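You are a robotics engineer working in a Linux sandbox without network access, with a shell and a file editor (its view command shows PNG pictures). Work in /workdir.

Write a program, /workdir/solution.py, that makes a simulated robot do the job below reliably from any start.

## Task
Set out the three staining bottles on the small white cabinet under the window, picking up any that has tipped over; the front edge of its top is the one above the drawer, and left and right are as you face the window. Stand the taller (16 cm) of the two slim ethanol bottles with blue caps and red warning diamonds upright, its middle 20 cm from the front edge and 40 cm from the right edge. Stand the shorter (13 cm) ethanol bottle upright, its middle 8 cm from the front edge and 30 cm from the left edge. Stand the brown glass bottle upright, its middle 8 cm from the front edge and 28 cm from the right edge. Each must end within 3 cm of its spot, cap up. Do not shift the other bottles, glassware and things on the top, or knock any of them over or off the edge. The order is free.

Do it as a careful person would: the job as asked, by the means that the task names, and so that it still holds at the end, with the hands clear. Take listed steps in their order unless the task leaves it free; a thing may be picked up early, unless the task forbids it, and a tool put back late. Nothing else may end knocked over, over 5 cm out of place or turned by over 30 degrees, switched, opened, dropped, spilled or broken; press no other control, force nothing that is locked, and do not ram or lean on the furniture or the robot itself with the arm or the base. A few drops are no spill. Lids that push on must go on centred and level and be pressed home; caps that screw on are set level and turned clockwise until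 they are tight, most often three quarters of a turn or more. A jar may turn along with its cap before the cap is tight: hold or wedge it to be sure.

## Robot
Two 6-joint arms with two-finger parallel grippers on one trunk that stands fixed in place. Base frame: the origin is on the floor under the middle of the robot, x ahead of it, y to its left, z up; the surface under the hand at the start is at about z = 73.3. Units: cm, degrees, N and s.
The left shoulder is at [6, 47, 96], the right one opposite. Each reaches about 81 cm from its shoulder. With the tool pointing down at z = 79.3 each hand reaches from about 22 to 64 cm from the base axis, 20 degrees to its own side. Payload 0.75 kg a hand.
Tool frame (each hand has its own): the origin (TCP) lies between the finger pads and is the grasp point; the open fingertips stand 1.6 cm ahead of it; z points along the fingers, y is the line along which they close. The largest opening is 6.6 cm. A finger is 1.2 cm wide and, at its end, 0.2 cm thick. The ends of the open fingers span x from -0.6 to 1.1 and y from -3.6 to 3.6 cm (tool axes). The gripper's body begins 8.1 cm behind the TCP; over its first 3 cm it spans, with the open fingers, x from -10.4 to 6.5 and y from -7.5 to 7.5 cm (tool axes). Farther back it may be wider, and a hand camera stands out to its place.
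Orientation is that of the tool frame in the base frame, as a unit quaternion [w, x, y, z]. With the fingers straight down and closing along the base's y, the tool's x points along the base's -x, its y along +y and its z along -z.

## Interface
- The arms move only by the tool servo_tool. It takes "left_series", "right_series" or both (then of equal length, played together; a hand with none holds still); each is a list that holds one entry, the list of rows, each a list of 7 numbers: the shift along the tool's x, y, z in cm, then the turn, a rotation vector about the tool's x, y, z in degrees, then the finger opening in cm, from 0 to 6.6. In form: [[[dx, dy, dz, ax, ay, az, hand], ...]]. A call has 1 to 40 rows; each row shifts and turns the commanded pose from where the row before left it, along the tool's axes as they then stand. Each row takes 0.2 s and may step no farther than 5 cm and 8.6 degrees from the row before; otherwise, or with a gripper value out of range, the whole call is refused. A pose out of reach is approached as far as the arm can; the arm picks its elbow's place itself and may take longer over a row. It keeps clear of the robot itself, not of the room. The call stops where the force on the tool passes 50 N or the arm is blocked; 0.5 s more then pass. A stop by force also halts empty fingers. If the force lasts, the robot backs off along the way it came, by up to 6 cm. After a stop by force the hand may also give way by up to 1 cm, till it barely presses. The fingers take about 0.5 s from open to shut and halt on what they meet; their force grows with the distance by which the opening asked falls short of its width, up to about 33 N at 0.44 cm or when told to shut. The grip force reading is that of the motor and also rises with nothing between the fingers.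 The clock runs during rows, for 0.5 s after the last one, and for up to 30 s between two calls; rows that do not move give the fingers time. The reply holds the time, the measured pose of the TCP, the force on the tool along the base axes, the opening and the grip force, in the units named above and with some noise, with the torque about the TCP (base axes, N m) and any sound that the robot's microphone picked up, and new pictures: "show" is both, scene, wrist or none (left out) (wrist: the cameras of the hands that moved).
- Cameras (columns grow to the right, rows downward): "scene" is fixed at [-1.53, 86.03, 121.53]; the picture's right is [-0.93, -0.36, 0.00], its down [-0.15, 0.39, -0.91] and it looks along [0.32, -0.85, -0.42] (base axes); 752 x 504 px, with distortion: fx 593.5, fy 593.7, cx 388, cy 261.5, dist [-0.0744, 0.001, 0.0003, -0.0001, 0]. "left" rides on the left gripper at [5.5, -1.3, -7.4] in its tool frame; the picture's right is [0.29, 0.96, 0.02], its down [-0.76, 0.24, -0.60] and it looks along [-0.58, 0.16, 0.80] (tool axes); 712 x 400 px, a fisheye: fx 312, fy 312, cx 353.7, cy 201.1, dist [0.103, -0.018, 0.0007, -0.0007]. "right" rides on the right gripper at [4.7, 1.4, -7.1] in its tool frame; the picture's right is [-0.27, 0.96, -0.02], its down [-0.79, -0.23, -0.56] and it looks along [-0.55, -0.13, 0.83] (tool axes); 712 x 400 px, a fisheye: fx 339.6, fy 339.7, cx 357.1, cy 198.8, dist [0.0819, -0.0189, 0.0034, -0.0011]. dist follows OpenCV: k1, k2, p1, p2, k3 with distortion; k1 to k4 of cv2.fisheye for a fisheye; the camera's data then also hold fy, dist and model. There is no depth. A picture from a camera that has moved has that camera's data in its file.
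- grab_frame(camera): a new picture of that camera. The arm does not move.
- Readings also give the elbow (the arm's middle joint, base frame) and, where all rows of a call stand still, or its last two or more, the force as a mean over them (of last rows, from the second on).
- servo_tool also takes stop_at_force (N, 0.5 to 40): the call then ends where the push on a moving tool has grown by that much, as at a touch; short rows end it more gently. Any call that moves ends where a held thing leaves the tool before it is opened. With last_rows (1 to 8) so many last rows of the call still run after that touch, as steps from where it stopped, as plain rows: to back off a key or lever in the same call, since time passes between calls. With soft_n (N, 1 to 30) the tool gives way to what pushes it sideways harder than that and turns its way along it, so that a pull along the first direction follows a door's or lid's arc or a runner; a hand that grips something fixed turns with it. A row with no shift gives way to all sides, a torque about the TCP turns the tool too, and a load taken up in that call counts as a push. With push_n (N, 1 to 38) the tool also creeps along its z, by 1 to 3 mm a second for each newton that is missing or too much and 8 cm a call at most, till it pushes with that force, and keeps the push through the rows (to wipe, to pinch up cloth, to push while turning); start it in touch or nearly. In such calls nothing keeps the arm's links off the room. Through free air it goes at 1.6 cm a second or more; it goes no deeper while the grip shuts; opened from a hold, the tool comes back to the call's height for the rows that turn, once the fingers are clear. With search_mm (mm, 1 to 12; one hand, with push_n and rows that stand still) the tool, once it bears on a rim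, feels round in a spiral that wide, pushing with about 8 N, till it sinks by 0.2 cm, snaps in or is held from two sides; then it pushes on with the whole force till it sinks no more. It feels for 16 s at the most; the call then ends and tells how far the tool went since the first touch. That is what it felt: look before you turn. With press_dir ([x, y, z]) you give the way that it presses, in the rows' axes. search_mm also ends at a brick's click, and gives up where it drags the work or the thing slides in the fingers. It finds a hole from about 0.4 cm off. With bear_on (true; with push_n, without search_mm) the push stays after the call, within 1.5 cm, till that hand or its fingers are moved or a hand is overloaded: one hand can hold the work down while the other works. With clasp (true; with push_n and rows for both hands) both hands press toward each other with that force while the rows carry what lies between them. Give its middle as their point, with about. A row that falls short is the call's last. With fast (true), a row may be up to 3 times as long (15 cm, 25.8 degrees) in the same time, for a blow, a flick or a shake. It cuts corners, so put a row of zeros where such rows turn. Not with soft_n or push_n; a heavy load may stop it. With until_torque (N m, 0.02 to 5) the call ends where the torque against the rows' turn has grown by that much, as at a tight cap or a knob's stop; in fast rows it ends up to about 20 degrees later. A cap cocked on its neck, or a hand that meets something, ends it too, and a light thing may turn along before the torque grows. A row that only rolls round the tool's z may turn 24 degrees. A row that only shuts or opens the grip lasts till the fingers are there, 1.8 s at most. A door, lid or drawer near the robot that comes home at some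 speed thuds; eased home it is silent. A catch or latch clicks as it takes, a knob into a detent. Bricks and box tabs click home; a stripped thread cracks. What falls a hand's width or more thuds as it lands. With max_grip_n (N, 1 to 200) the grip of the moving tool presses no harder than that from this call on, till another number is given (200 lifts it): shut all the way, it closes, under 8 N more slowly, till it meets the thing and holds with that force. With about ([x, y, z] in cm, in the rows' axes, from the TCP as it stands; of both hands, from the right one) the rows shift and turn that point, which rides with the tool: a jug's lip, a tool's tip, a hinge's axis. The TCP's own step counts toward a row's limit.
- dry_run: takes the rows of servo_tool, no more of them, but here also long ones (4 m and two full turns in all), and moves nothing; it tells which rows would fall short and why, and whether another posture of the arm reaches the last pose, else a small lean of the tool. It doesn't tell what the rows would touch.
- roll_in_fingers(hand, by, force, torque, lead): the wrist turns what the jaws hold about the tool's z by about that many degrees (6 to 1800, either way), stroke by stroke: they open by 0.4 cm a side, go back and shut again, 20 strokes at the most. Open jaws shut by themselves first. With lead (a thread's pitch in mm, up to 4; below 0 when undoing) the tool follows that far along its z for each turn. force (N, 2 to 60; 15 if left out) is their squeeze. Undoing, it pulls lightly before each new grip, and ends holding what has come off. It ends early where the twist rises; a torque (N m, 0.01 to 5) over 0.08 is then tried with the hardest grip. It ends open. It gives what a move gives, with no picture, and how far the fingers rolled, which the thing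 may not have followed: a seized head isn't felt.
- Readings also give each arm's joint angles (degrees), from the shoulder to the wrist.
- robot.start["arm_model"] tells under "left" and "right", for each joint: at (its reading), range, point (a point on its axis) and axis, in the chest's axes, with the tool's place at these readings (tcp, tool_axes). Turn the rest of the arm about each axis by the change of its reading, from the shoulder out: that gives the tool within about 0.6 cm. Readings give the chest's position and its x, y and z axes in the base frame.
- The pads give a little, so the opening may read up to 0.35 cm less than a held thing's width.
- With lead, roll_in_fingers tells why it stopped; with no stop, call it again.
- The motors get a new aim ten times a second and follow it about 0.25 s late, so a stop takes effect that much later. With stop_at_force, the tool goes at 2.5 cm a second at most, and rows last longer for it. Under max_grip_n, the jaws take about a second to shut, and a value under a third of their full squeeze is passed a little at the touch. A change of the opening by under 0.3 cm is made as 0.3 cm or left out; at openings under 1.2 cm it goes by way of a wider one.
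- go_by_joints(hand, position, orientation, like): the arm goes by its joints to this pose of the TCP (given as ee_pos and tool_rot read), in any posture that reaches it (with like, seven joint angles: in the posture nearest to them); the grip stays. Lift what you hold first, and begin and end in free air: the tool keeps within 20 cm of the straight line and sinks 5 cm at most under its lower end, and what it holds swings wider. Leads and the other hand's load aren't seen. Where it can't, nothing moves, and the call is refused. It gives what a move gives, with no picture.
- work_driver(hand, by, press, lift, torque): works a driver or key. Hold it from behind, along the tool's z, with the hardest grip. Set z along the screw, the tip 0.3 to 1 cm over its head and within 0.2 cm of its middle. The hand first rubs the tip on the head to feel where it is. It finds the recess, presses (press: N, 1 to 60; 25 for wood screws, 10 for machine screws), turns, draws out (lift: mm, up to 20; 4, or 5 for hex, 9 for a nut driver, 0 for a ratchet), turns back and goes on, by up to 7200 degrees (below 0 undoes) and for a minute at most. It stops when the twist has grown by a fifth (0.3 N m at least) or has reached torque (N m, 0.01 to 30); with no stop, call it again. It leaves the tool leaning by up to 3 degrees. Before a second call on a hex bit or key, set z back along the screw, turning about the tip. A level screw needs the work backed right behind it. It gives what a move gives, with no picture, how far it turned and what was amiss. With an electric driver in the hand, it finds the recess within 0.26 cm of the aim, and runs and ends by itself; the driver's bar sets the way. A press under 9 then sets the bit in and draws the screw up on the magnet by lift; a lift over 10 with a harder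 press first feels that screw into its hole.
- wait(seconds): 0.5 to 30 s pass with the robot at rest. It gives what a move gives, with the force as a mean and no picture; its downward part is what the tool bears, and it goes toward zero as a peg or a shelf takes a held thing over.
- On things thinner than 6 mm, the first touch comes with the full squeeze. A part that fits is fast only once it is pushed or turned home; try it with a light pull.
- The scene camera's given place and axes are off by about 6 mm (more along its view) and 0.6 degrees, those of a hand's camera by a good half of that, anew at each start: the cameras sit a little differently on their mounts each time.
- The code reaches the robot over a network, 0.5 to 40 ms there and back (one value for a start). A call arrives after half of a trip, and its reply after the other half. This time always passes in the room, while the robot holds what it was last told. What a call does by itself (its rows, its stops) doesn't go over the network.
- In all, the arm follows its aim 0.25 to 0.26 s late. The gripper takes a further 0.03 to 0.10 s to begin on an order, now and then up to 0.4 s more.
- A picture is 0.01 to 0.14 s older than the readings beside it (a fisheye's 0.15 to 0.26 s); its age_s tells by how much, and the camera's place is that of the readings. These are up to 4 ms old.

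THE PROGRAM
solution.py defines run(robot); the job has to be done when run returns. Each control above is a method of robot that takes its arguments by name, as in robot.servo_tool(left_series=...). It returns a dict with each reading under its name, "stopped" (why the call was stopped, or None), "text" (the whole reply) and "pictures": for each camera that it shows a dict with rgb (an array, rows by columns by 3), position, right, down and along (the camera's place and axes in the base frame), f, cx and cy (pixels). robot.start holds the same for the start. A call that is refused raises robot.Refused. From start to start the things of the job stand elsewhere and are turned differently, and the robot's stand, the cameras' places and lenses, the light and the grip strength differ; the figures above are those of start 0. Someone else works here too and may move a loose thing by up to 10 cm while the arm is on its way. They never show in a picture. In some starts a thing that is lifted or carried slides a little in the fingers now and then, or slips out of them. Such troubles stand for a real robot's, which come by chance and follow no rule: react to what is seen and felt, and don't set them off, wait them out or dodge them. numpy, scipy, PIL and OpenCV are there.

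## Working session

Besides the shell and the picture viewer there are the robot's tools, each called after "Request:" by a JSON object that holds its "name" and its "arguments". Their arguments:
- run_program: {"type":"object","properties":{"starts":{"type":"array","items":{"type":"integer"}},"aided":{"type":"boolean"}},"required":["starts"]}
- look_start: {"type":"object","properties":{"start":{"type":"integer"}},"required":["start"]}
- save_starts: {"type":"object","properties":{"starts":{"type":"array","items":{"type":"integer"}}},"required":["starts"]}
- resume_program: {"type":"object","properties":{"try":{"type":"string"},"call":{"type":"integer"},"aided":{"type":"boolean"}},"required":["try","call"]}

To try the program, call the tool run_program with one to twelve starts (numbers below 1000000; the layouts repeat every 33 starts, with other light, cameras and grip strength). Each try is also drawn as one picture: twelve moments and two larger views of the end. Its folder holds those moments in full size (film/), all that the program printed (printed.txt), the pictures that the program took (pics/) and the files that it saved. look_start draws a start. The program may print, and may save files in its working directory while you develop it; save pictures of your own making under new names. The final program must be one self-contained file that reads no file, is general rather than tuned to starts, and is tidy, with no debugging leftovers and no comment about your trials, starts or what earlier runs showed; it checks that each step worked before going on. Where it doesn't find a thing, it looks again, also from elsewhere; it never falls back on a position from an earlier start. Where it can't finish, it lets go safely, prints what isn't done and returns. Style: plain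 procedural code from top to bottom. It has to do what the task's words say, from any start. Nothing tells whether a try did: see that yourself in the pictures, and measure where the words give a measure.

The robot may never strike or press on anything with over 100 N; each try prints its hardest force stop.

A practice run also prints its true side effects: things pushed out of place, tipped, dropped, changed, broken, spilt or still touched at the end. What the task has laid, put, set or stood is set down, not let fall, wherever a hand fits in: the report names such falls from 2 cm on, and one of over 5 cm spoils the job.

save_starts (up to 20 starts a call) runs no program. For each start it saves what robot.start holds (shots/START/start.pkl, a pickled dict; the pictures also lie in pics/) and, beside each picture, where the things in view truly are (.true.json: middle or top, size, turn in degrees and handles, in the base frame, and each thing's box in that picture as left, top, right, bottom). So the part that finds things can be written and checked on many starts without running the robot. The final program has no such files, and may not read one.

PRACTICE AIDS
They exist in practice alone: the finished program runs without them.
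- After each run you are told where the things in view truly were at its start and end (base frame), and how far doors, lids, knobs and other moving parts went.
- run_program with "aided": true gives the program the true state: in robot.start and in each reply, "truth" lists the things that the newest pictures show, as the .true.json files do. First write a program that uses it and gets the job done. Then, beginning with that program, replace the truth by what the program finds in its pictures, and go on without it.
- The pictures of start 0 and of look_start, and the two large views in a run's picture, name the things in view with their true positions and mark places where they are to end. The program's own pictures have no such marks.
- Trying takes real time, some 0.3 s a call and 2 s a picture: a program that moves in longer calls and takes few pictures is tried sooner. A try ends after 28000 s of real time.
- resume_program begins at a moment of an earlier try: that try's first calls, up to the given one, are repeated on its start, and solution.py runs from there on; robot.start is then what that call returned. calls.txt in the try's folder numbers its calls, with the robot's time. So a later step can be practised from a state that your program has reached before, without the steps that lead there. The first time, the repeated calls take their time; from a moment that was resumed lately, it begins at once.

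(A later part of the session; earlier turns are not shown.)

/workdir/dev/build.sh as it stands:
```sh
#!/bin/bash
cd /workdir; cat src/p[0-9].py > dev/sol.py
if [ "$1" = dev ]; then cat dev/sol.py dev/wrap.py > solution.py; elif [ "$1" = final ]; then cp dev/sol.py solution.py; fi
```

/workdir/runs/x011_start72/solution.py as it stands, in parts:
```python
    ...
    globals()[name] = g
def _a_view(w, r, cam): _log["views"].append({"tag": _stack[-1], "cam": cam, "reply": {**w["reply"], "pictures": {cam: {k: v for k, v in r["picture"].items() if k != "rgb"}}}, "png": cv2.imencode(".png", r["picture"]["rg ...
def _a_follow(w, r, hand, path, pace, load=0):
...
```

Request:
{"name": "run_program", "arguments": {"starts": [72,83,84,85,86,87,88]}}

```text
start 72: the program ran to its end; ended at 61 s after 35 calls; force stops 0; side effects: none; picture: runs/012_start72/film.png
truly, at the start (base frame, cm): ethanol bottle middle [53.3, -24.1, 76.4], turned -94.0 degrees; window cabinet top top [59.4, -0.2, 74.1], turned -94.0 degrees; ethanol bottle middle [47.7, 17.1, 80.9], turned 129.0 degrees; reagent bottle middle [63.0, -15.2, 82.0], turned 10.0 degrees; powder jar cap middle [37.9, -23.0, 75.0], turned -94.0 degrees; glass beaker middle [70.7, -34.2, 80.5], turned -80.0 degrees; conical flask middle [56.8, 12.1, 83.2], turned -50.0 degrees; conical flask middle [48.3, 30.5, 81.4], turned -94.0 degrees
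truly, at the end (base frame, cm): ethanol bottle middle [53.3, -24.1, 76.4], turned -94.0 degrees; window cabinet top top [59.4, -0.2, 74.1], turned -94.0 degrees; ethanol bottle middle [47.7, 17.1, 80.9], turned 129.0 degrees; reagent bottle middle [63.0, -15.2, 82.0], turned 10.0 degrees; glass beaker middle [70.7, -34.2, 80.5], turned -80.0 degrees; powder jar cap middle [37.9, -23.0, 75.0], turned -94.0 degrees; media bottle middle [75.0, -3.3, 83.1], turned -147.0 degrees; conical flask middle [48.3, 30.5, 81.4], turned -94.0 degrees; window cabinet drawer middle [49.8, 0.4, 58.4], slid to 0.0 (shut 0.0, open 38.0); conical flask middle [56.8, 12.1, 83.2], turned -50.0 degrees; powder jar middle [74.0, 9.9, 81.3], turned -109.0 degrees
truly, parts that move: window cabinet drawer slides from 0 (shut) to 380 (open) mm: 0 at the start, 0 to 0 on the way, 0 at the end
a, **k)
             ~^^^^^^^^^^^^^^^^
  File "solution.py", line 1034, in take_hold
    seen = look_closely(world, hand, name, thing + change(end=shift), 0.45, (1.5, 2.0))
  File "solution.py", line 1149, in g
    try: r = f(world, *a, **k)
             ~^^^^^^^^^^^^^^^^
  File "solution.py", line 1002, in look_closely
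    view = dict(take_view(world, hand, [hand]), detail=3)
                ~~~~~~~~~^^^^^^^^^^^^^^^^^^^^^
  File "solution.py", line 1151, in g
    after(world, r, *a, **k); return r
    ~~~~~^^^^^^^^^^^^^^^^^^^
TypeError: _a_view() takes 3 positional arguments but 4 were given

moves [] 85s

start 83: the program ran to its end; ended at 64 s after 35 calls; force stops 0; side effects: none; picture: runs/012_start83/film.png
truly, at the start (base frame, cm): ethanol bottle middle [39.7, -21.6, 81.7], turned -84.0 degrees; window cabinet top top [56.8, 1.1, 72.3], turned -93.0 degrees; ethanol bottle middle [42.3, 22.3, 78.5], turned -88.0 degrees; reagent bottle middle [61.5, -11.3, 80.0], turned 9.0 degrees; conical flask middle [45.4, 31.7, 79.6], turned -93.0 degrees; powder jar cap middle [36.6, -22.6, 73.2], turned -146.0 degrees; conical flask middle [55.9, 25.0, 81.5], turned -50.0 degrees; powder jar middle [71.4, 11.3, 80.2], turned -108.0 degrees
truly, at the end (base frame, cm): ethanol bottle middle [39.7, -21.6, 81.7], turned -84.0 degrees; window cabinet top top [56.8, 1.1, 72.3], turned -93.0 degrees; ethanol bottle middle [42.3, 22.3, 78.5], turned -88.0 degrees; reagent bottle middle [61.5, -11.3, 80.0], turned 9.0 degrees; powder jar cap middle [36.6, -22.6, 73.2], turned -146.0 degrees; conical flask middle [45.4, 31.7, 79.6], turned -93.0 degrees; conical flask middle [55.9, 25.0, 81.5], turned -50.0 degrees; glass beaker middle [71.5, -30.5, 78.7], turned -84.0 degrees; window cabinet drawer middle [47.2, 1.6, 56.6], slid to 0.0 (shut 0.0, open 38.0); media bottle middle [71.6, -2.5, 81.3], turned -137.0 degrees
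truly, parts that move: window cabinet drawer slides from 0 (shut) to 380 (open) mm: 0 at the start, 0 to 0 on the way, 0 at the end
a, **k)
             ~^^^^^^^^^^^^^^^^
  File "solution.py", line 1034, in take_hold
    seen = look_closely(world, hand, name, thing + change(end=shift), 0.45, (1.5, 2.0))
  File "solution.py", line 1149, in g
    try: r = f(world, *a, **k)
             ~^^^^^^^^^^^^^^^^
  File "solution.py", line 1002, in look_closely
    view = dict(take_view(world, hand, [hand]), detail=3)
                ~~~~~~~~~^^^^^^^^^^^^^^^^^^^^^
  File "solution.py", line 1151, in g
    after(world, r, *a, **k); return r
    ~~~~~^^^^^^^^^^^^^^^^^^^
TypeError: _a_view() takes 3 positional arguments but 4 were given

moves [] 107s

start 84: the program ran to its end; ended at 63 s after 35 calls; force stops 0; side effects: none; picture: runs/012_start84/film.png
truly, at the start (base frame, cm): ethanol bottle middle [46.8, -23.4, 75.8], turned -96.0 degrees; window cabinet top top [52.7, 2.1, 73.8], turned -91.0 degrees; ethanol bottle middle [38.4, 21.2, 79.9], turned 172.0 degrees; reagent bottle middle [54.9, -17.2, 80.7], turned 109.0 degrees; powder jar cap middle [32.6, -21.1, 74.7], turned -121.0 degrees; conical flask middle [40.1, 32.3, 81.0], turned -91.0 degrees; conical flask middle [54.8, 23.6, 82.9], turned -95.0 degrees
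truly, at the end (base frame, cm): ethanol bottle middle [46.8, -23.4, 75.8], turned -96.0 degrees; window cabinet top top [52.7, 2.1, 73.8], turned -91.0 degrees; ethanol bottle middle [38.4, 21.2, 79.9], turned 172.0 degrees; reagent bottle middle [54.9, -17.2, 80.7], turned 109.0 degrees; powder jar cap middle [32.6, -21.1, 74.7], turned -121.0 degrees; glass beaker middle [63.8, -32.2, 80.1], turned -72.0 degrees; conical flask middle [40.1, 32.3, 81.0], turned -91.0 degrees; media bottle middle [69.6, -2.2, 82.8], turned -66.0 degrees; conical flask middle [54.8, 23.6, 82.9], turned -95.0 degrees; window cabinet drawer middle [43.1, 2.2, 58.1], slid to 0.0 (shut 0.0, open 38.0); powder jar middle [66.9, 12.9, 81.3], turned -106.0 degrees; media bottle middle [66.1, 31.9, 85.1], turned -71.0 degrees
truly, parts that move: window cabinet drawer slides from 0 (shut) to 380 (open) mm: 0 at the start, 0 to 0 on the way, 0 at the end
a, **k)
             ~^^^^^^^^^^^^^^^^
  File "solution.py", line 1034, in take_hold
    seen = look_closely(world, hand, name, thing + change(end=shift), 0.45, (1.5, 2.0))
  File "solution.py", line 1149, in g
    try: r = f(world, *a, **k)
             ~^^^^^^^^^^^^^^^^
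  File "solution.py", line 1002, in look_closely
    view = dict(take_view(world, hand, [hand]), detail=3)
                ~~~~~~~~~^^^^^^^^^^^^^^^^^^^^^
  File "solution.py", line 1151, in g
    after(world, r, *a, **k); return r
    ~~~~~^^^^^^^^^^^^^^^^^^^
TypeError: _a_view() takes 3 positional arguments but 4 were given

moves [] 116s

start 85: the program ran to its end; ended at 60 s after 35 calls; force stops 0; side effects: none; picture: runs/012_start85/film.png
truly, at the start (base frame, cm): ethanol bottle middle [47.5, -28.2, 76.2], turned 88.0 degrees; window cabinet top top [51.6, 2.3, 74.0], turned -87.0 degrees; ethanol bottle middle [36.3, 21.0, 80.6], turned 60.0 degrees; reagent bottle middle [59.3, -16.7, 81.3], turned -94.0 degrees; powder jar cap middle [33.2, -22.2, 74.9], turned -113.0 degrees; conical flask middle [50.4, 26.0, 83.1], turned -45.0 degrees; conical flask middle [37.0, 31.6, 81.3], turned -87.0 degrees; powder jar middle [65.0, 14.1, 82.2], turned -102.0 degrees; media bottle middle [66.4, 0.0, 83.0], turned -126.0 degrees; glass beaker middle [68.8, -28.8, 80.4], turned -43.0 degrees; media bottle middle [62.9, 33.0, 85.3], turned -67.0 degrees
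truly, at the end (base frame, cm): ethanol bottle middle [47.5, -28.2, 76.2], turned 88.0 degrees; window cabinet top top [51.6, 2.3, 74.0], turned -87.0 degrees; ethanol bottle middle [36.3, 21.0, 80.6], turned 60.0 degrees; reagent bottle middle [59.3, -16.7, 81.3], turned -94.0 degrees; powder jar cap middle [33.2, -22.2, 74.9], turned -113.0 degrees; glass beaker middle [68.8, -28.8, 80.4], turned -43.0 degrees; conical flask middle [37.0, 31.6, 81.3], turned -87.0 degrees; media bottle middle [66.4, 0.0, 83.0], turned -126.0 degrees; conical flask middle [50.4, 26.0, 83.1], turned -45.0 degrees; media bottle middle [62.9, 33.0, 85.3], turned -67.0 degrees; powder jar middle [65.0, 14.1, 82.2], turned -102.0 degrees
truly, parts that move: window cabinet drawer slides from 0 (shut) to 380 (open) mm: 0 at the start, 0 to 0 on the way, 0 at the end
a, **k)
             ~^^^^^^^^^^^^^^^^
  File "solution.py", line 1034, in take_hold
    seen = look_closely(world, hand, name, thing + change(end=shift), 0.45, (1.5, 2.0))
  File "solution.py", line 1149, in g
    try: r = f(world, *a, **k)
             ~^^^^^^^^^^^^^^^^
  File "solution.py", line 1002, in look_closely
    view = dict(take_view(world, hand, [hand]), detail=3)
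                ~~~~~~~~~^^^^^^^^^^^^^^^^^^^^^
  File "solution.py", line 1151, in g
    after(world, r, *a, **k); return r
    ~~~~~^^^^^^^^^^^^^^^^^^^
TypeError: _a_view() takes 3 positional arguments but 4 were given

moves [] 90s

start 86: the program ran to its end; ended at 64 s after 35 calls; force stops 0; side effects: none; picture: runs/012_start86/film.png
truly, at the start (base frame, cm): ethanol bottle middle [47.4, -27.1, 74.8], turned -85.0 degrees; window cabinet top top [55.0, -5.1, 72.7], turned -94.0 degrees; ethanol bottle middle [38.6, 14.1, 79.0], turned 103.0 degrees; reagent bottle middle [57.8, -19.9, 79.7], turned -144.0 degrees; powder jar cap middle [33.0, -28.6, 73.6], turned -136.0 degrees; conical flask middle [44.4, 25.8, 79.9], turned -94.0 degrees; conical flask middle [58.5, 16.3, 81.8], turned -53.0 degrees; glass beaker middle [69.7, -32.9, 79.0], turned -146.0 degrees; media bottle middle [71.0, -8.0, 81.6], turned -137.0 degrees; powder jar middle [69.8, 4.8, 79.9], turned -109.0 degrees; media bottle middle [70.3, 23.8, 84.0], turned -74.0 degrees
truly, at the end (base frame, cm): ethanol bottle middle [47.4, -27.1, 74.8], turned -85.0 degrees; window cabinet top top [55.0, -5.1, 72.7], turned -94.0 degrees; ethanol bottle middle [38.6, 14.1, 79.0], turned 103.0 degrees; reagent bottle middle [57.8, -19.9, 79.7], turned -144.0 degrees; powder jar cap middle [33.0, -28.6, 73.6], turned -136.0 degrees; glass beaker middle [69.7, -32.9, 79.0], turned -146.0 degrees; media bottle middle [71.0, -8.0, 81.6], turned -137.0 degrees; conical flask middle [44.4, 25.8, 79.9], turned -94.0 degrees; window cabinet drawer middle [45.4, -4.4, 57.0], slid to 0.0 (shut 0.0, open 38.0); powder jar middle [69.8, 4.8, 79.9], turned -109.0 degrees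; conical flask middle [58.5, 16.3, 81.8], turned -53.0 degrees
truly, parts that move: window cabinet drawer slides from 0 (shut) to 380 (open) mm: 0 at the start, 0 to 0 on the way, 0 at the end
a, **k)
             ~^^^^^^^^^^^^^^^^
  File "solution.py", line 1034, in take_hold
    seen = look_closely(world, hand, name, thing + change(end=shift), 0.45, (1.5, 2.0))
  File "solution.py", line 1149, in g
    try: r = f(world, *a, **k)
             ~^^^^^^^^^^^^^^^^
  File "solution.py", line 1002, in look_closely
    view = dict(take_view(world, hand, [hand]), detail=3)
                ~~~~~~~~~^^^^^^^^^^^^^^^^^^^^^
  File "solution.py", line 1151, in g
    after(world, r, *a, **k); return r
    ~~~~~^^^^^^^^^^^^^^^^^^^
TypeError: _a_view() takes 3 positional arguments but 4 were given

moves [] 113s

start 87: the program ran to its end; ended at 64 s after 35 calls; force stops 0; side effects: none; picture: runs/012_start87/film.png
truly, at the start (base frame, cm): ethanol bottle middle [38.5, -22.1, 83.2], turned -76.0 degrees; window cabinet top top [56.9, 0.9, 74.0], turned -95.0 degrees; ethanol bottle middle [42.1, 19.8, 80.1], turned -47.0 degrees; reagent bottle middle [60.4, -15.4, 81.1], turned -93.0 degrees; powder jar cap middle [35.3, -22.4, 74.9], turned -155.0 degrees; glass beaker middle [61.4, -27.9, 80.4], turned -48.0 degrees; conical flask middle [56.5, 14.0, 83.2], turned -100.0 degrees; conical flask middle [46.7, 32.0, 81.3], turned -95.0 degrees
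truly, at the end (base frame, cm): ethanol bottle middle [38.5, -22.1, 83.2], turned -76.0 degrees; window cabinet top top [56.9, 0.9, 74.0], turned -95.0 degrees; ethanol bottle middle [42.1, 19.8, 80.1], turned -47.0 degrees; reagent bottle middle [60.4, -15.4, 81.1], turned -93.0 degrees; powder jar cap middle [35.3, -22.4, 74.9], turned -155.0 degrees; glass beaker middle [61.4, -27.9, 80.4], turned -48.0 degrees; conical flask middle [46.7, 32.0, 81.3], turned -95.0 degrees; media bottle middle [71.7, -4.7, 83.0], turned -54.0 degrees; conical flask middle [56.5, 14.0, 83.2], turned -100.0 degrees; window cabinet drawer middle [47.3, 1.8, 58.3], slid to 0.0 (shut 0.0, open 38.0)
truly, parts that move: window cabinet drawer slides from 0 (shut) to 380 (open) mm: 0 at the start, 0 to 0 on the way, 0 at the end
a, **k)
             ~^^^^^^^^^^^^^^^^
  File "solution.py", line 1034, in take_hold
    seen = look_closely(world, hand, name, thing + change(end=shift), 0.45, (1.5, 2.0))
  File "solution.py", line 1149, in g
    try: r = f(world, *a, **k)
             ~^^^^^^^^^^^^^^^^
  File "solution.py", line 1002, in look_closely
    view = dict(take_view(world, hand, [hand]), detail=3)
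                ~~~~~~~~~^^^^^^^^^^^^^^^^^^^^^
  File "solution.py", line 1151, in g
    after(world, r, *a, **k); return r
    ~~~~~^^^^^^^^^^^^^^^^^^^
TypeError: _a_view() takes 3 positional arguments but 4 were given

moves [] 88s

start 88: the program ran to its end; ended at 66 s after 35 calls; force stops 0; side effects: none; picture: runs/012_start88/film.png
truly, at the start (base frame, cm): ethanol bottle middle [45.4, -19.6, 83.8], turned -89.0 degrees; window cabinet top top [59.8, 4.8, 73.7], turned -89.0 degrees; ethanol bottle middle [46.1, 19.6, 80.5], turned 143.0 degrees; reagent bottle middle [65.3, -13.4, 81.5], turned 37.0 degrees; conical flask middle [55.1, 24.3, 82.9], turned -45.0 degrees; powder jar cap middle [41.7, -20.2, 74.6], turned -39.0 degrees; conical flask middle [46.0, 34.4, 81.0], turned -89.0 degrees; powder jar middle [73.5, 16.1, 81.9], turned -104.0 degrees
truly, at the end (base frame, cm): ethanol bottle middle [45.4, -19.6, 83.8], turned -89.0 degrees; window cabinet top top [59.8, 4.8, 73.7], turned -89.0 degrees; ethanol bottle middle [46.1, 19.6, 80.5], turned 143.0 degrees; reagent bottle middle [65.3, -13.4, 81.5], turned 37.0 degrees; powder jar cap middle [41.7, -20.2, 74.6], turned -39.0 degrees; conical flask middle [46.0, 34.4, 81.0], turned -89.0 degrees; glass beaker middle [77.0, -26.7, 80.1], turned -132.0 degrees; conical flask middle [55.1, 24.3, 82.9], turned -45.0 degrees; media bottle middle [76.2, 2.6, 82.7], turned -41.0 degrees
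a, **k)
             ~^^^^^^^^^^^^^^^^
  File "solution.py", line 1034, in take_hold
    seen = look_closely(world, hand, name, thing + change(end=shift), 0.45, (1.5, 2.0))
  File "solution.py", line 1149, in g
    try: r = f(world, *a, **k)
             ~^^^^^^^^^^^^^^^^
  File "solution.py", line 1002, in look_closely
    view = dict(take_view(world, hand, [hand]), detail=3)
                ~~~~~~~~~^^^^^^^^^^^^^^^^^^^^^
  File "solution.py", line 1151, in g
    after(world, r, *a, **k); return r
    ~~~~~^^^^^^^^^^^^^^^^^^^
TypeError: _a_view() takes 3 positional arguments but 4 were given

moves [] 114s
```

```bash
cd /workdir; sed -i 's/def _a_view(w, r, cam):/def _a_view(w, r, cam, *a):/' dev/wrap.py; rm -rf runs/012_*; dev/build.sh dev; grep -c _a_view solution.py
```

```text
2
```

Request:
{"name": "run_program", "arguments": {"starts": [72]}}

```text
start 72: the program ran to its end; ended at 423 s after 266 calls; force stops 0; side effects: none; picture: runs/013_start72/film.png
truly, at the start (base frame, cm): ethanol bottle middle [53.3, -24.1, 76.4], turned -94.0 degrees; window cabinet top top [59.4, -0.2, 74.1], turned -94.0 degrees; ethanol bottle middle [47.7, 17.1, 80.9], turned 129.0 degrees; reagent bottle middle [63.0, -15.2, 82.0], turned 10.0 degrees; powder jar cap middle [37.9, -23.0, 75.0], turned -94.0 degrees; glass beaker middle [70.7, -34.2, 80.5], turned -80.0 degrees; conical flask middle [56.8, 12.1, 83.2], turned -50.0 degrees; conical flask middle [48.3, 30.5, 81.4], turned -94.0 degrees
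truly, at the end (base frame, cm): ethanol bottle middle [53.7, 0.6, 82.5], turned -31.0 degrees; window cabinet top top [59.4, -0.2, 74.1], turned -94.0 degrees; ethanol bottle middle [42.8, 10.3, 80.9], turned 117.0 degrees; reagent bottle middle [42.3, -10.2, 82.0], turned 0.0 degrees; powder jar cap middle [37.9, -23.0, 75.0], turned -94.0 degrees; conical flask middle [48.3, 30.5, 81.4], turned -94.0 degrees; conical flask middle [56.8, 12.1, 83.2], turned -50.0 degrees
truly, parts that move: window cabinet drawer slides from 0 (shut) to 380 (open) mm: 0 at the start, 0 to 0 on the way, 0 at the end
moves ['tr', 'tr', 'br', 'sl'] 633s
```

```bash
cd /workdir/dev; export OMP_NUM_THREADS=1; python sumr.py 013; head -32 ../runs/013_start72/trace.txt | cut -c1-150 | sed 's/move_bottle.//; s/ethanol bottle//; s/lead \[[^]]*\]//'
```

```text
013_start72 settles 17 views 72 266 tle/carry [-0.2, 0.1, -0.9] | 63 close0 take tall  NONE | 62.6 -> take_hold None
   2.6  l z 105.44 err [ 0.12  0.06 -0.56]  w 6.59 
  32.6 SURVEY top [59.04 -0.64 73.79 -3.83] missing set()
  32.6     tall  uv [21.05 16.14] foot 2.3 [ 1.   -0.07  0.   16.63  4.6 ]
  32.6     brown bottle uv [30.15 25.7 ] foot 0.1 [ 0.    0.    1.06 15.82  6.37]
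  32.6     short  uv [12.81 57.21] foot 0.0 [ 0.    0.    1.   13.61  4.52]
  32.6 plan tall  right spot cost 0.9 clear 2.6 pitch 88 held 9.5 off 0.0
  57.7 take_hold r z 20.00 err [-0.09  0.13  0.01]  w 6.59 
  59.8 -> things_stayed True
  61.6 take_hold r z 10.99 err [-0.01  0.03 -0.  ]  w 6.59 
  62.6 CLOSE take_hold tall  none [ 0.07  0.05  0.04 -0.03]
  62.6 -> take_hold None
  66.2 withdraw r z 16.64 err [ 0.11 -0.03 -0.26]  w 6.59 
  69.7 withdraw r z 32.15 err [ 0.2   0.15 -0.06]  w 6.59 
  99.1 SURVEY top [59.04 -0.64 73.79 -3.83] missing set()
  99.1     tall  uv [23.63 10.26] foot 2.4 [ 0.96 -0.28  0.   16.71  4.62]
  99.1     brown bottle uv [30.15 25.72] foot 0.1 [ 0.    0.    1.06 15.83  6.34]
  99.1     short  uv [12.8  57.21] foot 0.1 [ 0.    0.    1.   13.54  4.54]
  99.1 plan tall  right spot cost 1.9 clear 1.3 pitch 102 held 10.4 off 0.0
 122.6 take_hold r z 19.95 err [ 0.13 -0.04  0.02]  w 6.59 
 124.7 -> things_stayed True
 127.1 take_hold r z 11.02 err [0.08 0.1  0.1 ]  w 6.59 
 128.1 CLOSE take_hold tall  ('end', [-0.13, -0.2, 0.08], 'axis', [-0.1, -0.3, 0.0]) [0.54 0.53 0.53 0.5 ]
 130.5 take_hold r z 8.97 err [ 0.2  -0.14  0.08]  w 6.59 
 131.5 CLOSE take_hold tall  ('end', [-0.12, -0.08, 0.05], 'axis', [-0.1, -0.3, 0.6]) [0.53 0.53 0.52 0.48]
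 134.0 take_hold r z 6.76 err [ 0.   -0.07 -0.02]  w 6.59 
 135.0 CLOSE take_hold tall  ('end', [0.04, -0.07, -0.0], 'axis', [-0.1, -0.3, -0.1]) [0.54 0.53 0.53 0.39]
 137.5 take_hold r z 4.63 err [ 0.13 -0.11 -0.05]  w 6.59 
 138.5 CLOSE take_hold tall  ('end', [0.43, -0.26, -0.36], 'axis', [-0.2, -0.6, -2.0]) [0.52 0.51 0.51 0.51]
 140.9 take_hold r z 2.55 err [0.21 0.01 0.06]  w 6.59 
 141.9 CLOSE take_hold tall  ('end', [-0.02, -0.09, -0.1], 'axis', [-0.2, -0.7, -0.9]) [0.54 0.53 0.53 0.53]
 144.2 take_hold r z 2.62 err [0.4  0.12 0.12]  w 6.59 
 145.1 take_hold/settle r z 2.05 err [-0.2  -0.15 -0.44]  w 6.59 
```

Request:
{"name": "run_program", "arguments": {"starts": [83,84,85,86,87,88,89]}}

```text
start 83: the program ran to its end; ended at 352 s after 222 calls; force stops 0; side effects: none; picture: runs/014_start83/film.png
truly, at the start (base frame, cm): ethanol bottle middle [39.7, -21.6, 81.7], turned -84.0 degrees; window cabinet top top [56.8, 1.1, 72.3], turned -93.0 degrees; ethanol bottle middle [42.3, 22.3, 78.5], turned -88.0 degrees; reagent bottle middle [61.5, -11.3, 80.0], turned 9.0 degrees; conical flask middle [45.4, 31.7, 79.6], turned -93.0 degrees; powder jar cap middle [36.6, -22.6, 73.2], turned -146.0 degrees; conical flask middle [55.9, 25.0, 81.5], turned -50.0 degrees; powder jar middle [71.4, 11.3, 80.2], turned -108.0 degrees
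truly, at the end (base frame, cm): ethanol bottle middle [51.1, 2.5, 80.0], turned -30.0 degrees; window cabinet top top [56.8, 1.1, 72.3], turned -93.0 degrees; ethanol bottle middle [39.8, 11.2, 78.5], turned -105.0 degrees; reagent bottle middle [39.5, -8.9, 80.0], turned -5.0 degrees; conical flask middle [45.4, 31.7, 79.6], turned -93.0 degrees; powder jar cap middle [36.6, -22.6, 73.2], turned -146.0 degrees; conical flask middle [55.9, 25.0, 81.5], turned -50.0 degrees
truly, parts that move: window cabinet drawer slides from 0 (shut) to 380 (open) mm: 0 at the start, 0 to 0 on the way, 0 at the end
moves ['tr', 'br', 'sl'] 575s

start 84: the program ran to its end; ended at 352 s after 226 calls; force stops 0; side effects: none; picture: runs/014_start84/film.png
truly, at the start (base frame, cm): ethanol bottle middle [46.8, -23.4, 75.8], turned -96.0 degrees; window cabinet top top [52.7, 2.1, 73.8], turned -91.0 degrees; ethanol bottle middle [38.4, 21.2, 79.9], turned 172.0 degrees; reagent bottle middle [54.9, -17.2, 80.7], turned 109.0 degrees; powder jar cap middle [32.6, -21.1, 74.7], turned -121.0 degrees; conical flask middle [40.1, 32.3, 81.0], turned -91.0 degrees; conical flask middle [54.8, 23.6, 82.9], turned -95.0 degrees
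truly, at the end (base frame, cm): ethanol bottle middle [46.8, 2.3, 81.3], turned -39.0 degrees; window cabinet top top [52.7, 2.1, 73.8], turned -91.0 degrees; ethanol bottle middle [35.4, 12.4, 79.9], turned 158.0 degrees; reagent bottle middle [35.9, -8.9, 80.7], turned 121.0 degrees; conical flask middle [40.1, 32.3, 81.0], turned -91.0 degrees; powder jar cap middle [32.6, -21.1, 74.7], turned -121.0 degrees; conical flask middle [54.8, 23.6, 82.9], turned -95.0 degrees; media bottle middle [66.1, 31.9, 85.1], turned -71.0 degrees; glass beaker middle [63.8, -32.2, 80.1], turned -72.0 degrees
truly, parts that move: window cabinet drawer slides from 0 (shut) to 380 (open) mm: 0 at the start, 0 to 0 on the way, 0 at the end
moves ['tr', 'br', 'sl'] 581s

start 85: the program ran to its end; ended at 356 s after 228 calls; force stops 0; side effects: none; picture: runs/014_start85/film.png
truly, at the start (base frame, cm): ethanol bottle middle [47.5, -28.2, 76.2], turned 88.0 degrees; window cabinet top top [51.6, 2.3, 74.0], turned -87.0 degrees; ethanol bottle middle [36.3, 21.0, 80.6], turned 60.0 degrees; reagent bottle middle [59.3, -16.7, 81.3], turned -94.0 degrees; powder jar cap middle [33.2, -22.2, 74.9], turned -113.0 degrees; conical flask middle [50.4, 26.0, 83.1], turned -45.0 degrees; conical flask middle [37.0, 31.6, 81.3], turned -87.0 degrees; powder jar middle [65.0, 14.1, 82.2], turned -102.0 degrees; media bottle middle [66.4, 0.0, 83.0], turned -126.0 degrees; glass beaker middle [68.8, -28.8, 80.4], turned -43.0 degrees; media bottle middle [62.9, 33.0, 85.3], turned -67.0 degrees
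truly, at the end (base frame, cm): ethanol bottle middle [46.0, 2.3, 82.2], turned 75.0 degrees; window cabinet top top [51.6, 2.3, 74.0], turned -87.0 degrees; ethanol bottle middle [34.0, 11.2, 80.6], turned 33.0 degrees; reagent bottle middle [35.5, -9.6, 81.3], turned -99.0 degrees; conical flask middle [37.0, 31.6, 81.3], turned -87.0 degrees; powder jar cap middle [33.2, -22.2, 74.9], turned -113.0 degrees; conical flask middle [50.4, 26.0, 83.1], turned -45.0 degrees; media bottle middle [62.9, 33.0, 85.3], turned -67.0 degrees
truly, parts that move: window cabinet drawer slides from 0 (shut) to 380 (open) mm: 0 at the start, 0 to 0 on the way, 0 at the end
moves ['tr', 'br', 'sl'] 587s

start 86: the program ran to its end; ended at 355 s after 228 calls; force stops 0; side effects: none; picture: runs/014_start86/film.png
truly, at the start (base frame, cm): ethanol bottle middle [47.4, -27.1, 74.8], turned -85.0 degrees; window cabinet top top [55.0, -5.1, 72.7], turned -94.0 degrees; ethanol bottle middle [38.6, 14.1, 79.0], turned 103.0 degrees; reagent bottle middle [57.8, -19.9, 79.7], turned -144.0 degrees; powder jar cap middle [33.0, -28.6, 73.6], turned -136.0 degrees; conical flask middle [44.4, 25.8, 79.9], turned -94.0 degrees; conical flask middle [58.5, 16.3, 81.8], turned -53.0 degrees; glass beaker middle [69.7, -32.9, 79.0], turned -146.0 degrees; media bottle middle [71.0, -8.0, 81.6], turned -137.0 degrees; powder jar middle [69.8, 4.8, 79.9], turned -109.0 degrees; media bottle middle [70.3, 23.8, 84.0], turned -74.0 degrees
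truly, at the end (base frame, cm): ethanol bottle middle [49.7, -4.7, 80.5], turned -105.0 degrees; window cabinet top top [55.0, -5.1, 72.7], turned -94.0 degrees; ethanol bottle middle [38.6, 5.9, 79.0], turned 94.0 degrees; reagent bottle middle [37.4, -15.5, 79.7], turned -157.0 degrees; powder jar cap middle [33.0, -28.6, 73.6], turned -136.0 degrees; conical flask middle [44.4, 25.8, 79.9], turned -94.0 degrees; conical flask middle [58.5, 16.3, 81.8], turned -53.0 degrees
truly, parts that move: window cabinet drawer slides from 0 (shut) to 380 (open) mm: 0 at the start, 0 to 0 on the way, 0 at the end
moves ['tr', 'br', 'sl'] 569s

start 87: the program ran to its end; ended at 347 s after 222 calls; force stops 0; side effects: none; picture: runs/014_start87/film.png
truly, at the start (base frame, cm): ethanol bottle middle [38.5, -22.1, 83.2], turned -76.0 degrees; window cabinet top top [56.9, 0.9, 74.0], turned -95.0 degrees; ethanol bottle middle [42.1, 19.8, 80.1], turned -47.0 degrees; reagent bottle middle [60.4, -15.4, 81.1], turned -93.0 degrees; powder jar cap middle [35.3, -22.4, 74.9], turned -155.0 degrees; glass beaker middle [61.4, -27.9, 80.4], turned -48.0 degrees; conical flask middle [56.5, 14.0, 83.2], turned -100.0 degrees; conical flask middle [46.7, 32.0, 81.3], turned -95.0 degrees
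truly, at the end (base frame, cm): ethanol bottle middle [51.1, 1.7, 81.5], turned -37.0 degrees; ethanol bottle middle [40.2, 12.1, 80.1], turned -49.0 degrees; reagent bottle middle [39.5, -9.0, 81.1], turned -98.0 degrees; powder jar cap middle [35.3, -22.4, 74.9], turned -155.0 degrees; conical flask middle [46.7, 32.0, 81.3], turned -95.0 degrees; conical flask middle [56.5, 14.0, 83.2], turned -100.0 degrees; glass beaker middle [61.4, -27.9, 80.4], turned -48.0 degrees
truly, parts that move: window cabinet drawer slides from 0 (shut) to 380 (open) mm: 0 at the start, 0 to 0 on the way, 0 at the end
moves ['tr', 'br', 'sl'] 568s

start 88: the program ran to its end; ended at 1414 s after 897 calls; force stops 4, the hardest at 50 N; side effects: none; picture: runs/014_start88/film.png
truly, at the start (base frame, cm): ethanol bottle middle [45.4, -19.6, 83.8], turned -89.0 degrees; window cabinet top top [59.8, 4.8, 73.7], turned -89.0 degrees; ethanol bottle middle [46.1, 19.6, 80.5], turned 143.0 degrees; reagent bottle middle [65.3, -13.4, 81.5], turned 37.0 degrees; conical flask middle [55.1, 24.3, 82.9], turned -45.0 degrees; powder jar cap middle [41.7, -20.2, 74.6], turned -39.0 degrees; conical flask middle [46.0, 34.4, 81.0], turned -89.0 degrees; powder jar middle [73.5, 16.1, 81.9], turned -104.0 degrees
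truly, at the end (base frame, cm): ethanol bottle middle [54.2, 4.6, 82.0], turned -105.0 degrees; window cabinet top top [59.8, 4.8, 73.7], turned -89.0 degrees; ethanol bottle middle [46.1, 19.6, 80.5], turned 143.0 degrees; reagent bottle middle [63.8, -13.2, 81.5], turned 37.0 degrees; conical flask middle [46.0, 34.4, 81.0], turned -89.0 degrees; powder jar cap middle [41.7, -20.2, 74.6], turned -38.0 degrees; conical flask middle [55.1, 24.3, 82.9], turned -45.0 degrees
truly, parts that move: window cabinet drawer slides from 0 (shut) to 380 (open) mm: 0 at the start, 0 to 0 on the way, 0 at the end
Not done: the brown bottle does not stand on its spot.
Not done: the short ethanol bottle does not stand on its spot.
moves ['tr', 'br', 'br', 'br', 'br', 'br', 'br', 'br', 'br', 'br', 'br', 'br', 'br', 'br'] 2121s

start 89: the program ran to its end; ended at 345 s after 222 calls; force stops 0; side effects: none; picture: runs/014_start89/film.png
truly, at the start (base frame, cm): ethanol bottle middle [44.5, -24.8, 83.0], turned -80.0 degrees; window cabinet top top [59.2, 1.1, 72.7], turned -88.0 degrees; ethanol bottle middle [45.1, 17.9, 79.6], turned -4.0 degrees; reagent bottle middle [63.1, -13.8, 79.7], turned 106.0 degrees; powder jar cap middle [40.9, -24.7, 73.6], turned -125.0 degrees; conical flask middle [41.7, 31.1, 79.9], turned -36.0 degrees; conical flask middle [57.6, 13.2, 81.8], turned -124.0 degrees; glass beaker middle [74.6, -29.1, 79.0], turned -130.0 degrees; media bottle middle [75.9, -2.6, 81.7], turned -103.0 degrees; tip box middle [40.7, 0.7, 56.1], turned -88.0 degrees; window cabinet drawer middle [46.1, 0.5, 57.0], slid to 3.49 (shut 0.0, open 38.0); wrapped label tape roll middle [37.8, -11.4, 53.8], turned -134.0 degrees
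truly, at the end (base frame, cm): ethanol bottle middle [54.0, 1.6, 81.2], turned -35.0 degrees; ethanol bottle middle [41.3, 9.6, 79.6], turned -19.0 degrees; reagent bottle middle [42.8, -10.4, 79.7], turned 89.0 degrees; conical flask middle [41.7, 31.1, 79.9], turned -36.0 degrees; powder jar cap middle [40.9, -24.7, 73.6], turned -125.0 degrees; conical flask middle [57.6, 13.2, 81.8], turned -124.0 degrees
truly, parts that move: window cabinet drawer slides from 0 (shut) to 380 (open) mm: 34.9 at the start, 34.9 to 34.9 on the way, 34.9 at the end
moves ['tr', 'br', 'sl'] 572s
```

```bash
cd /workdir; ls; ls runs | tail -20; wc -l dev/src/*.py
```

```text
dev
pics
runs
shots
solution.py
src
start0
view
009_start46
010_start32
011_start68
011_start69
011_start73
011_start75
011_start77
011_start78
011_start81
011_start82
013_start72
014_start83
014_start84
014_start85
014_start86
014_start87
014_start88
014_start89
x011_start72
x011_start76
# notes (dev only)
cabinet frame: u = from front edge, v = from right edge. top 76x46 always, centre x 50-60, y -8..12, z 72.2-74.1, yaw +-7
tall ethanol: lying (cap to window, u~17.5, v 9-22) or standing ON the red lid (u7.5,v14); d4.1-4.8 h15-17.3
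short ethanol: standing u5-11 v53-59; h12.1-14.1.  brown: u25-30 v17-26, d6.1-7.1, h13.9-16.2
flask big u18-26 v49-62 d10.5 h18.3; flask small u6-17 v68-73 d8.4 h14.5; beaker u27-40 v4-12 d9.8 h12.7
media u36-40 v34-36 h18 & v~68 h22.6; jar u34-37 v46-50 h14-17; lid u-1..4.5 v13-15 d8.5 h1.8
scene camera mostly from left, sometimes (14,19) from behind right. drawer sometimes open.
all 33 layouts count as shown (save_starts) -> no "new" layouts remain; final tally on unused start numbers, say so
```

```bash
cd /workdir; cat dev/src/p1.py; cat dev/src/p5.py
```

```text
cat: dev/src/p1.py: No such file or directory
cat: dev/src/p5.py: No such file or directory
```

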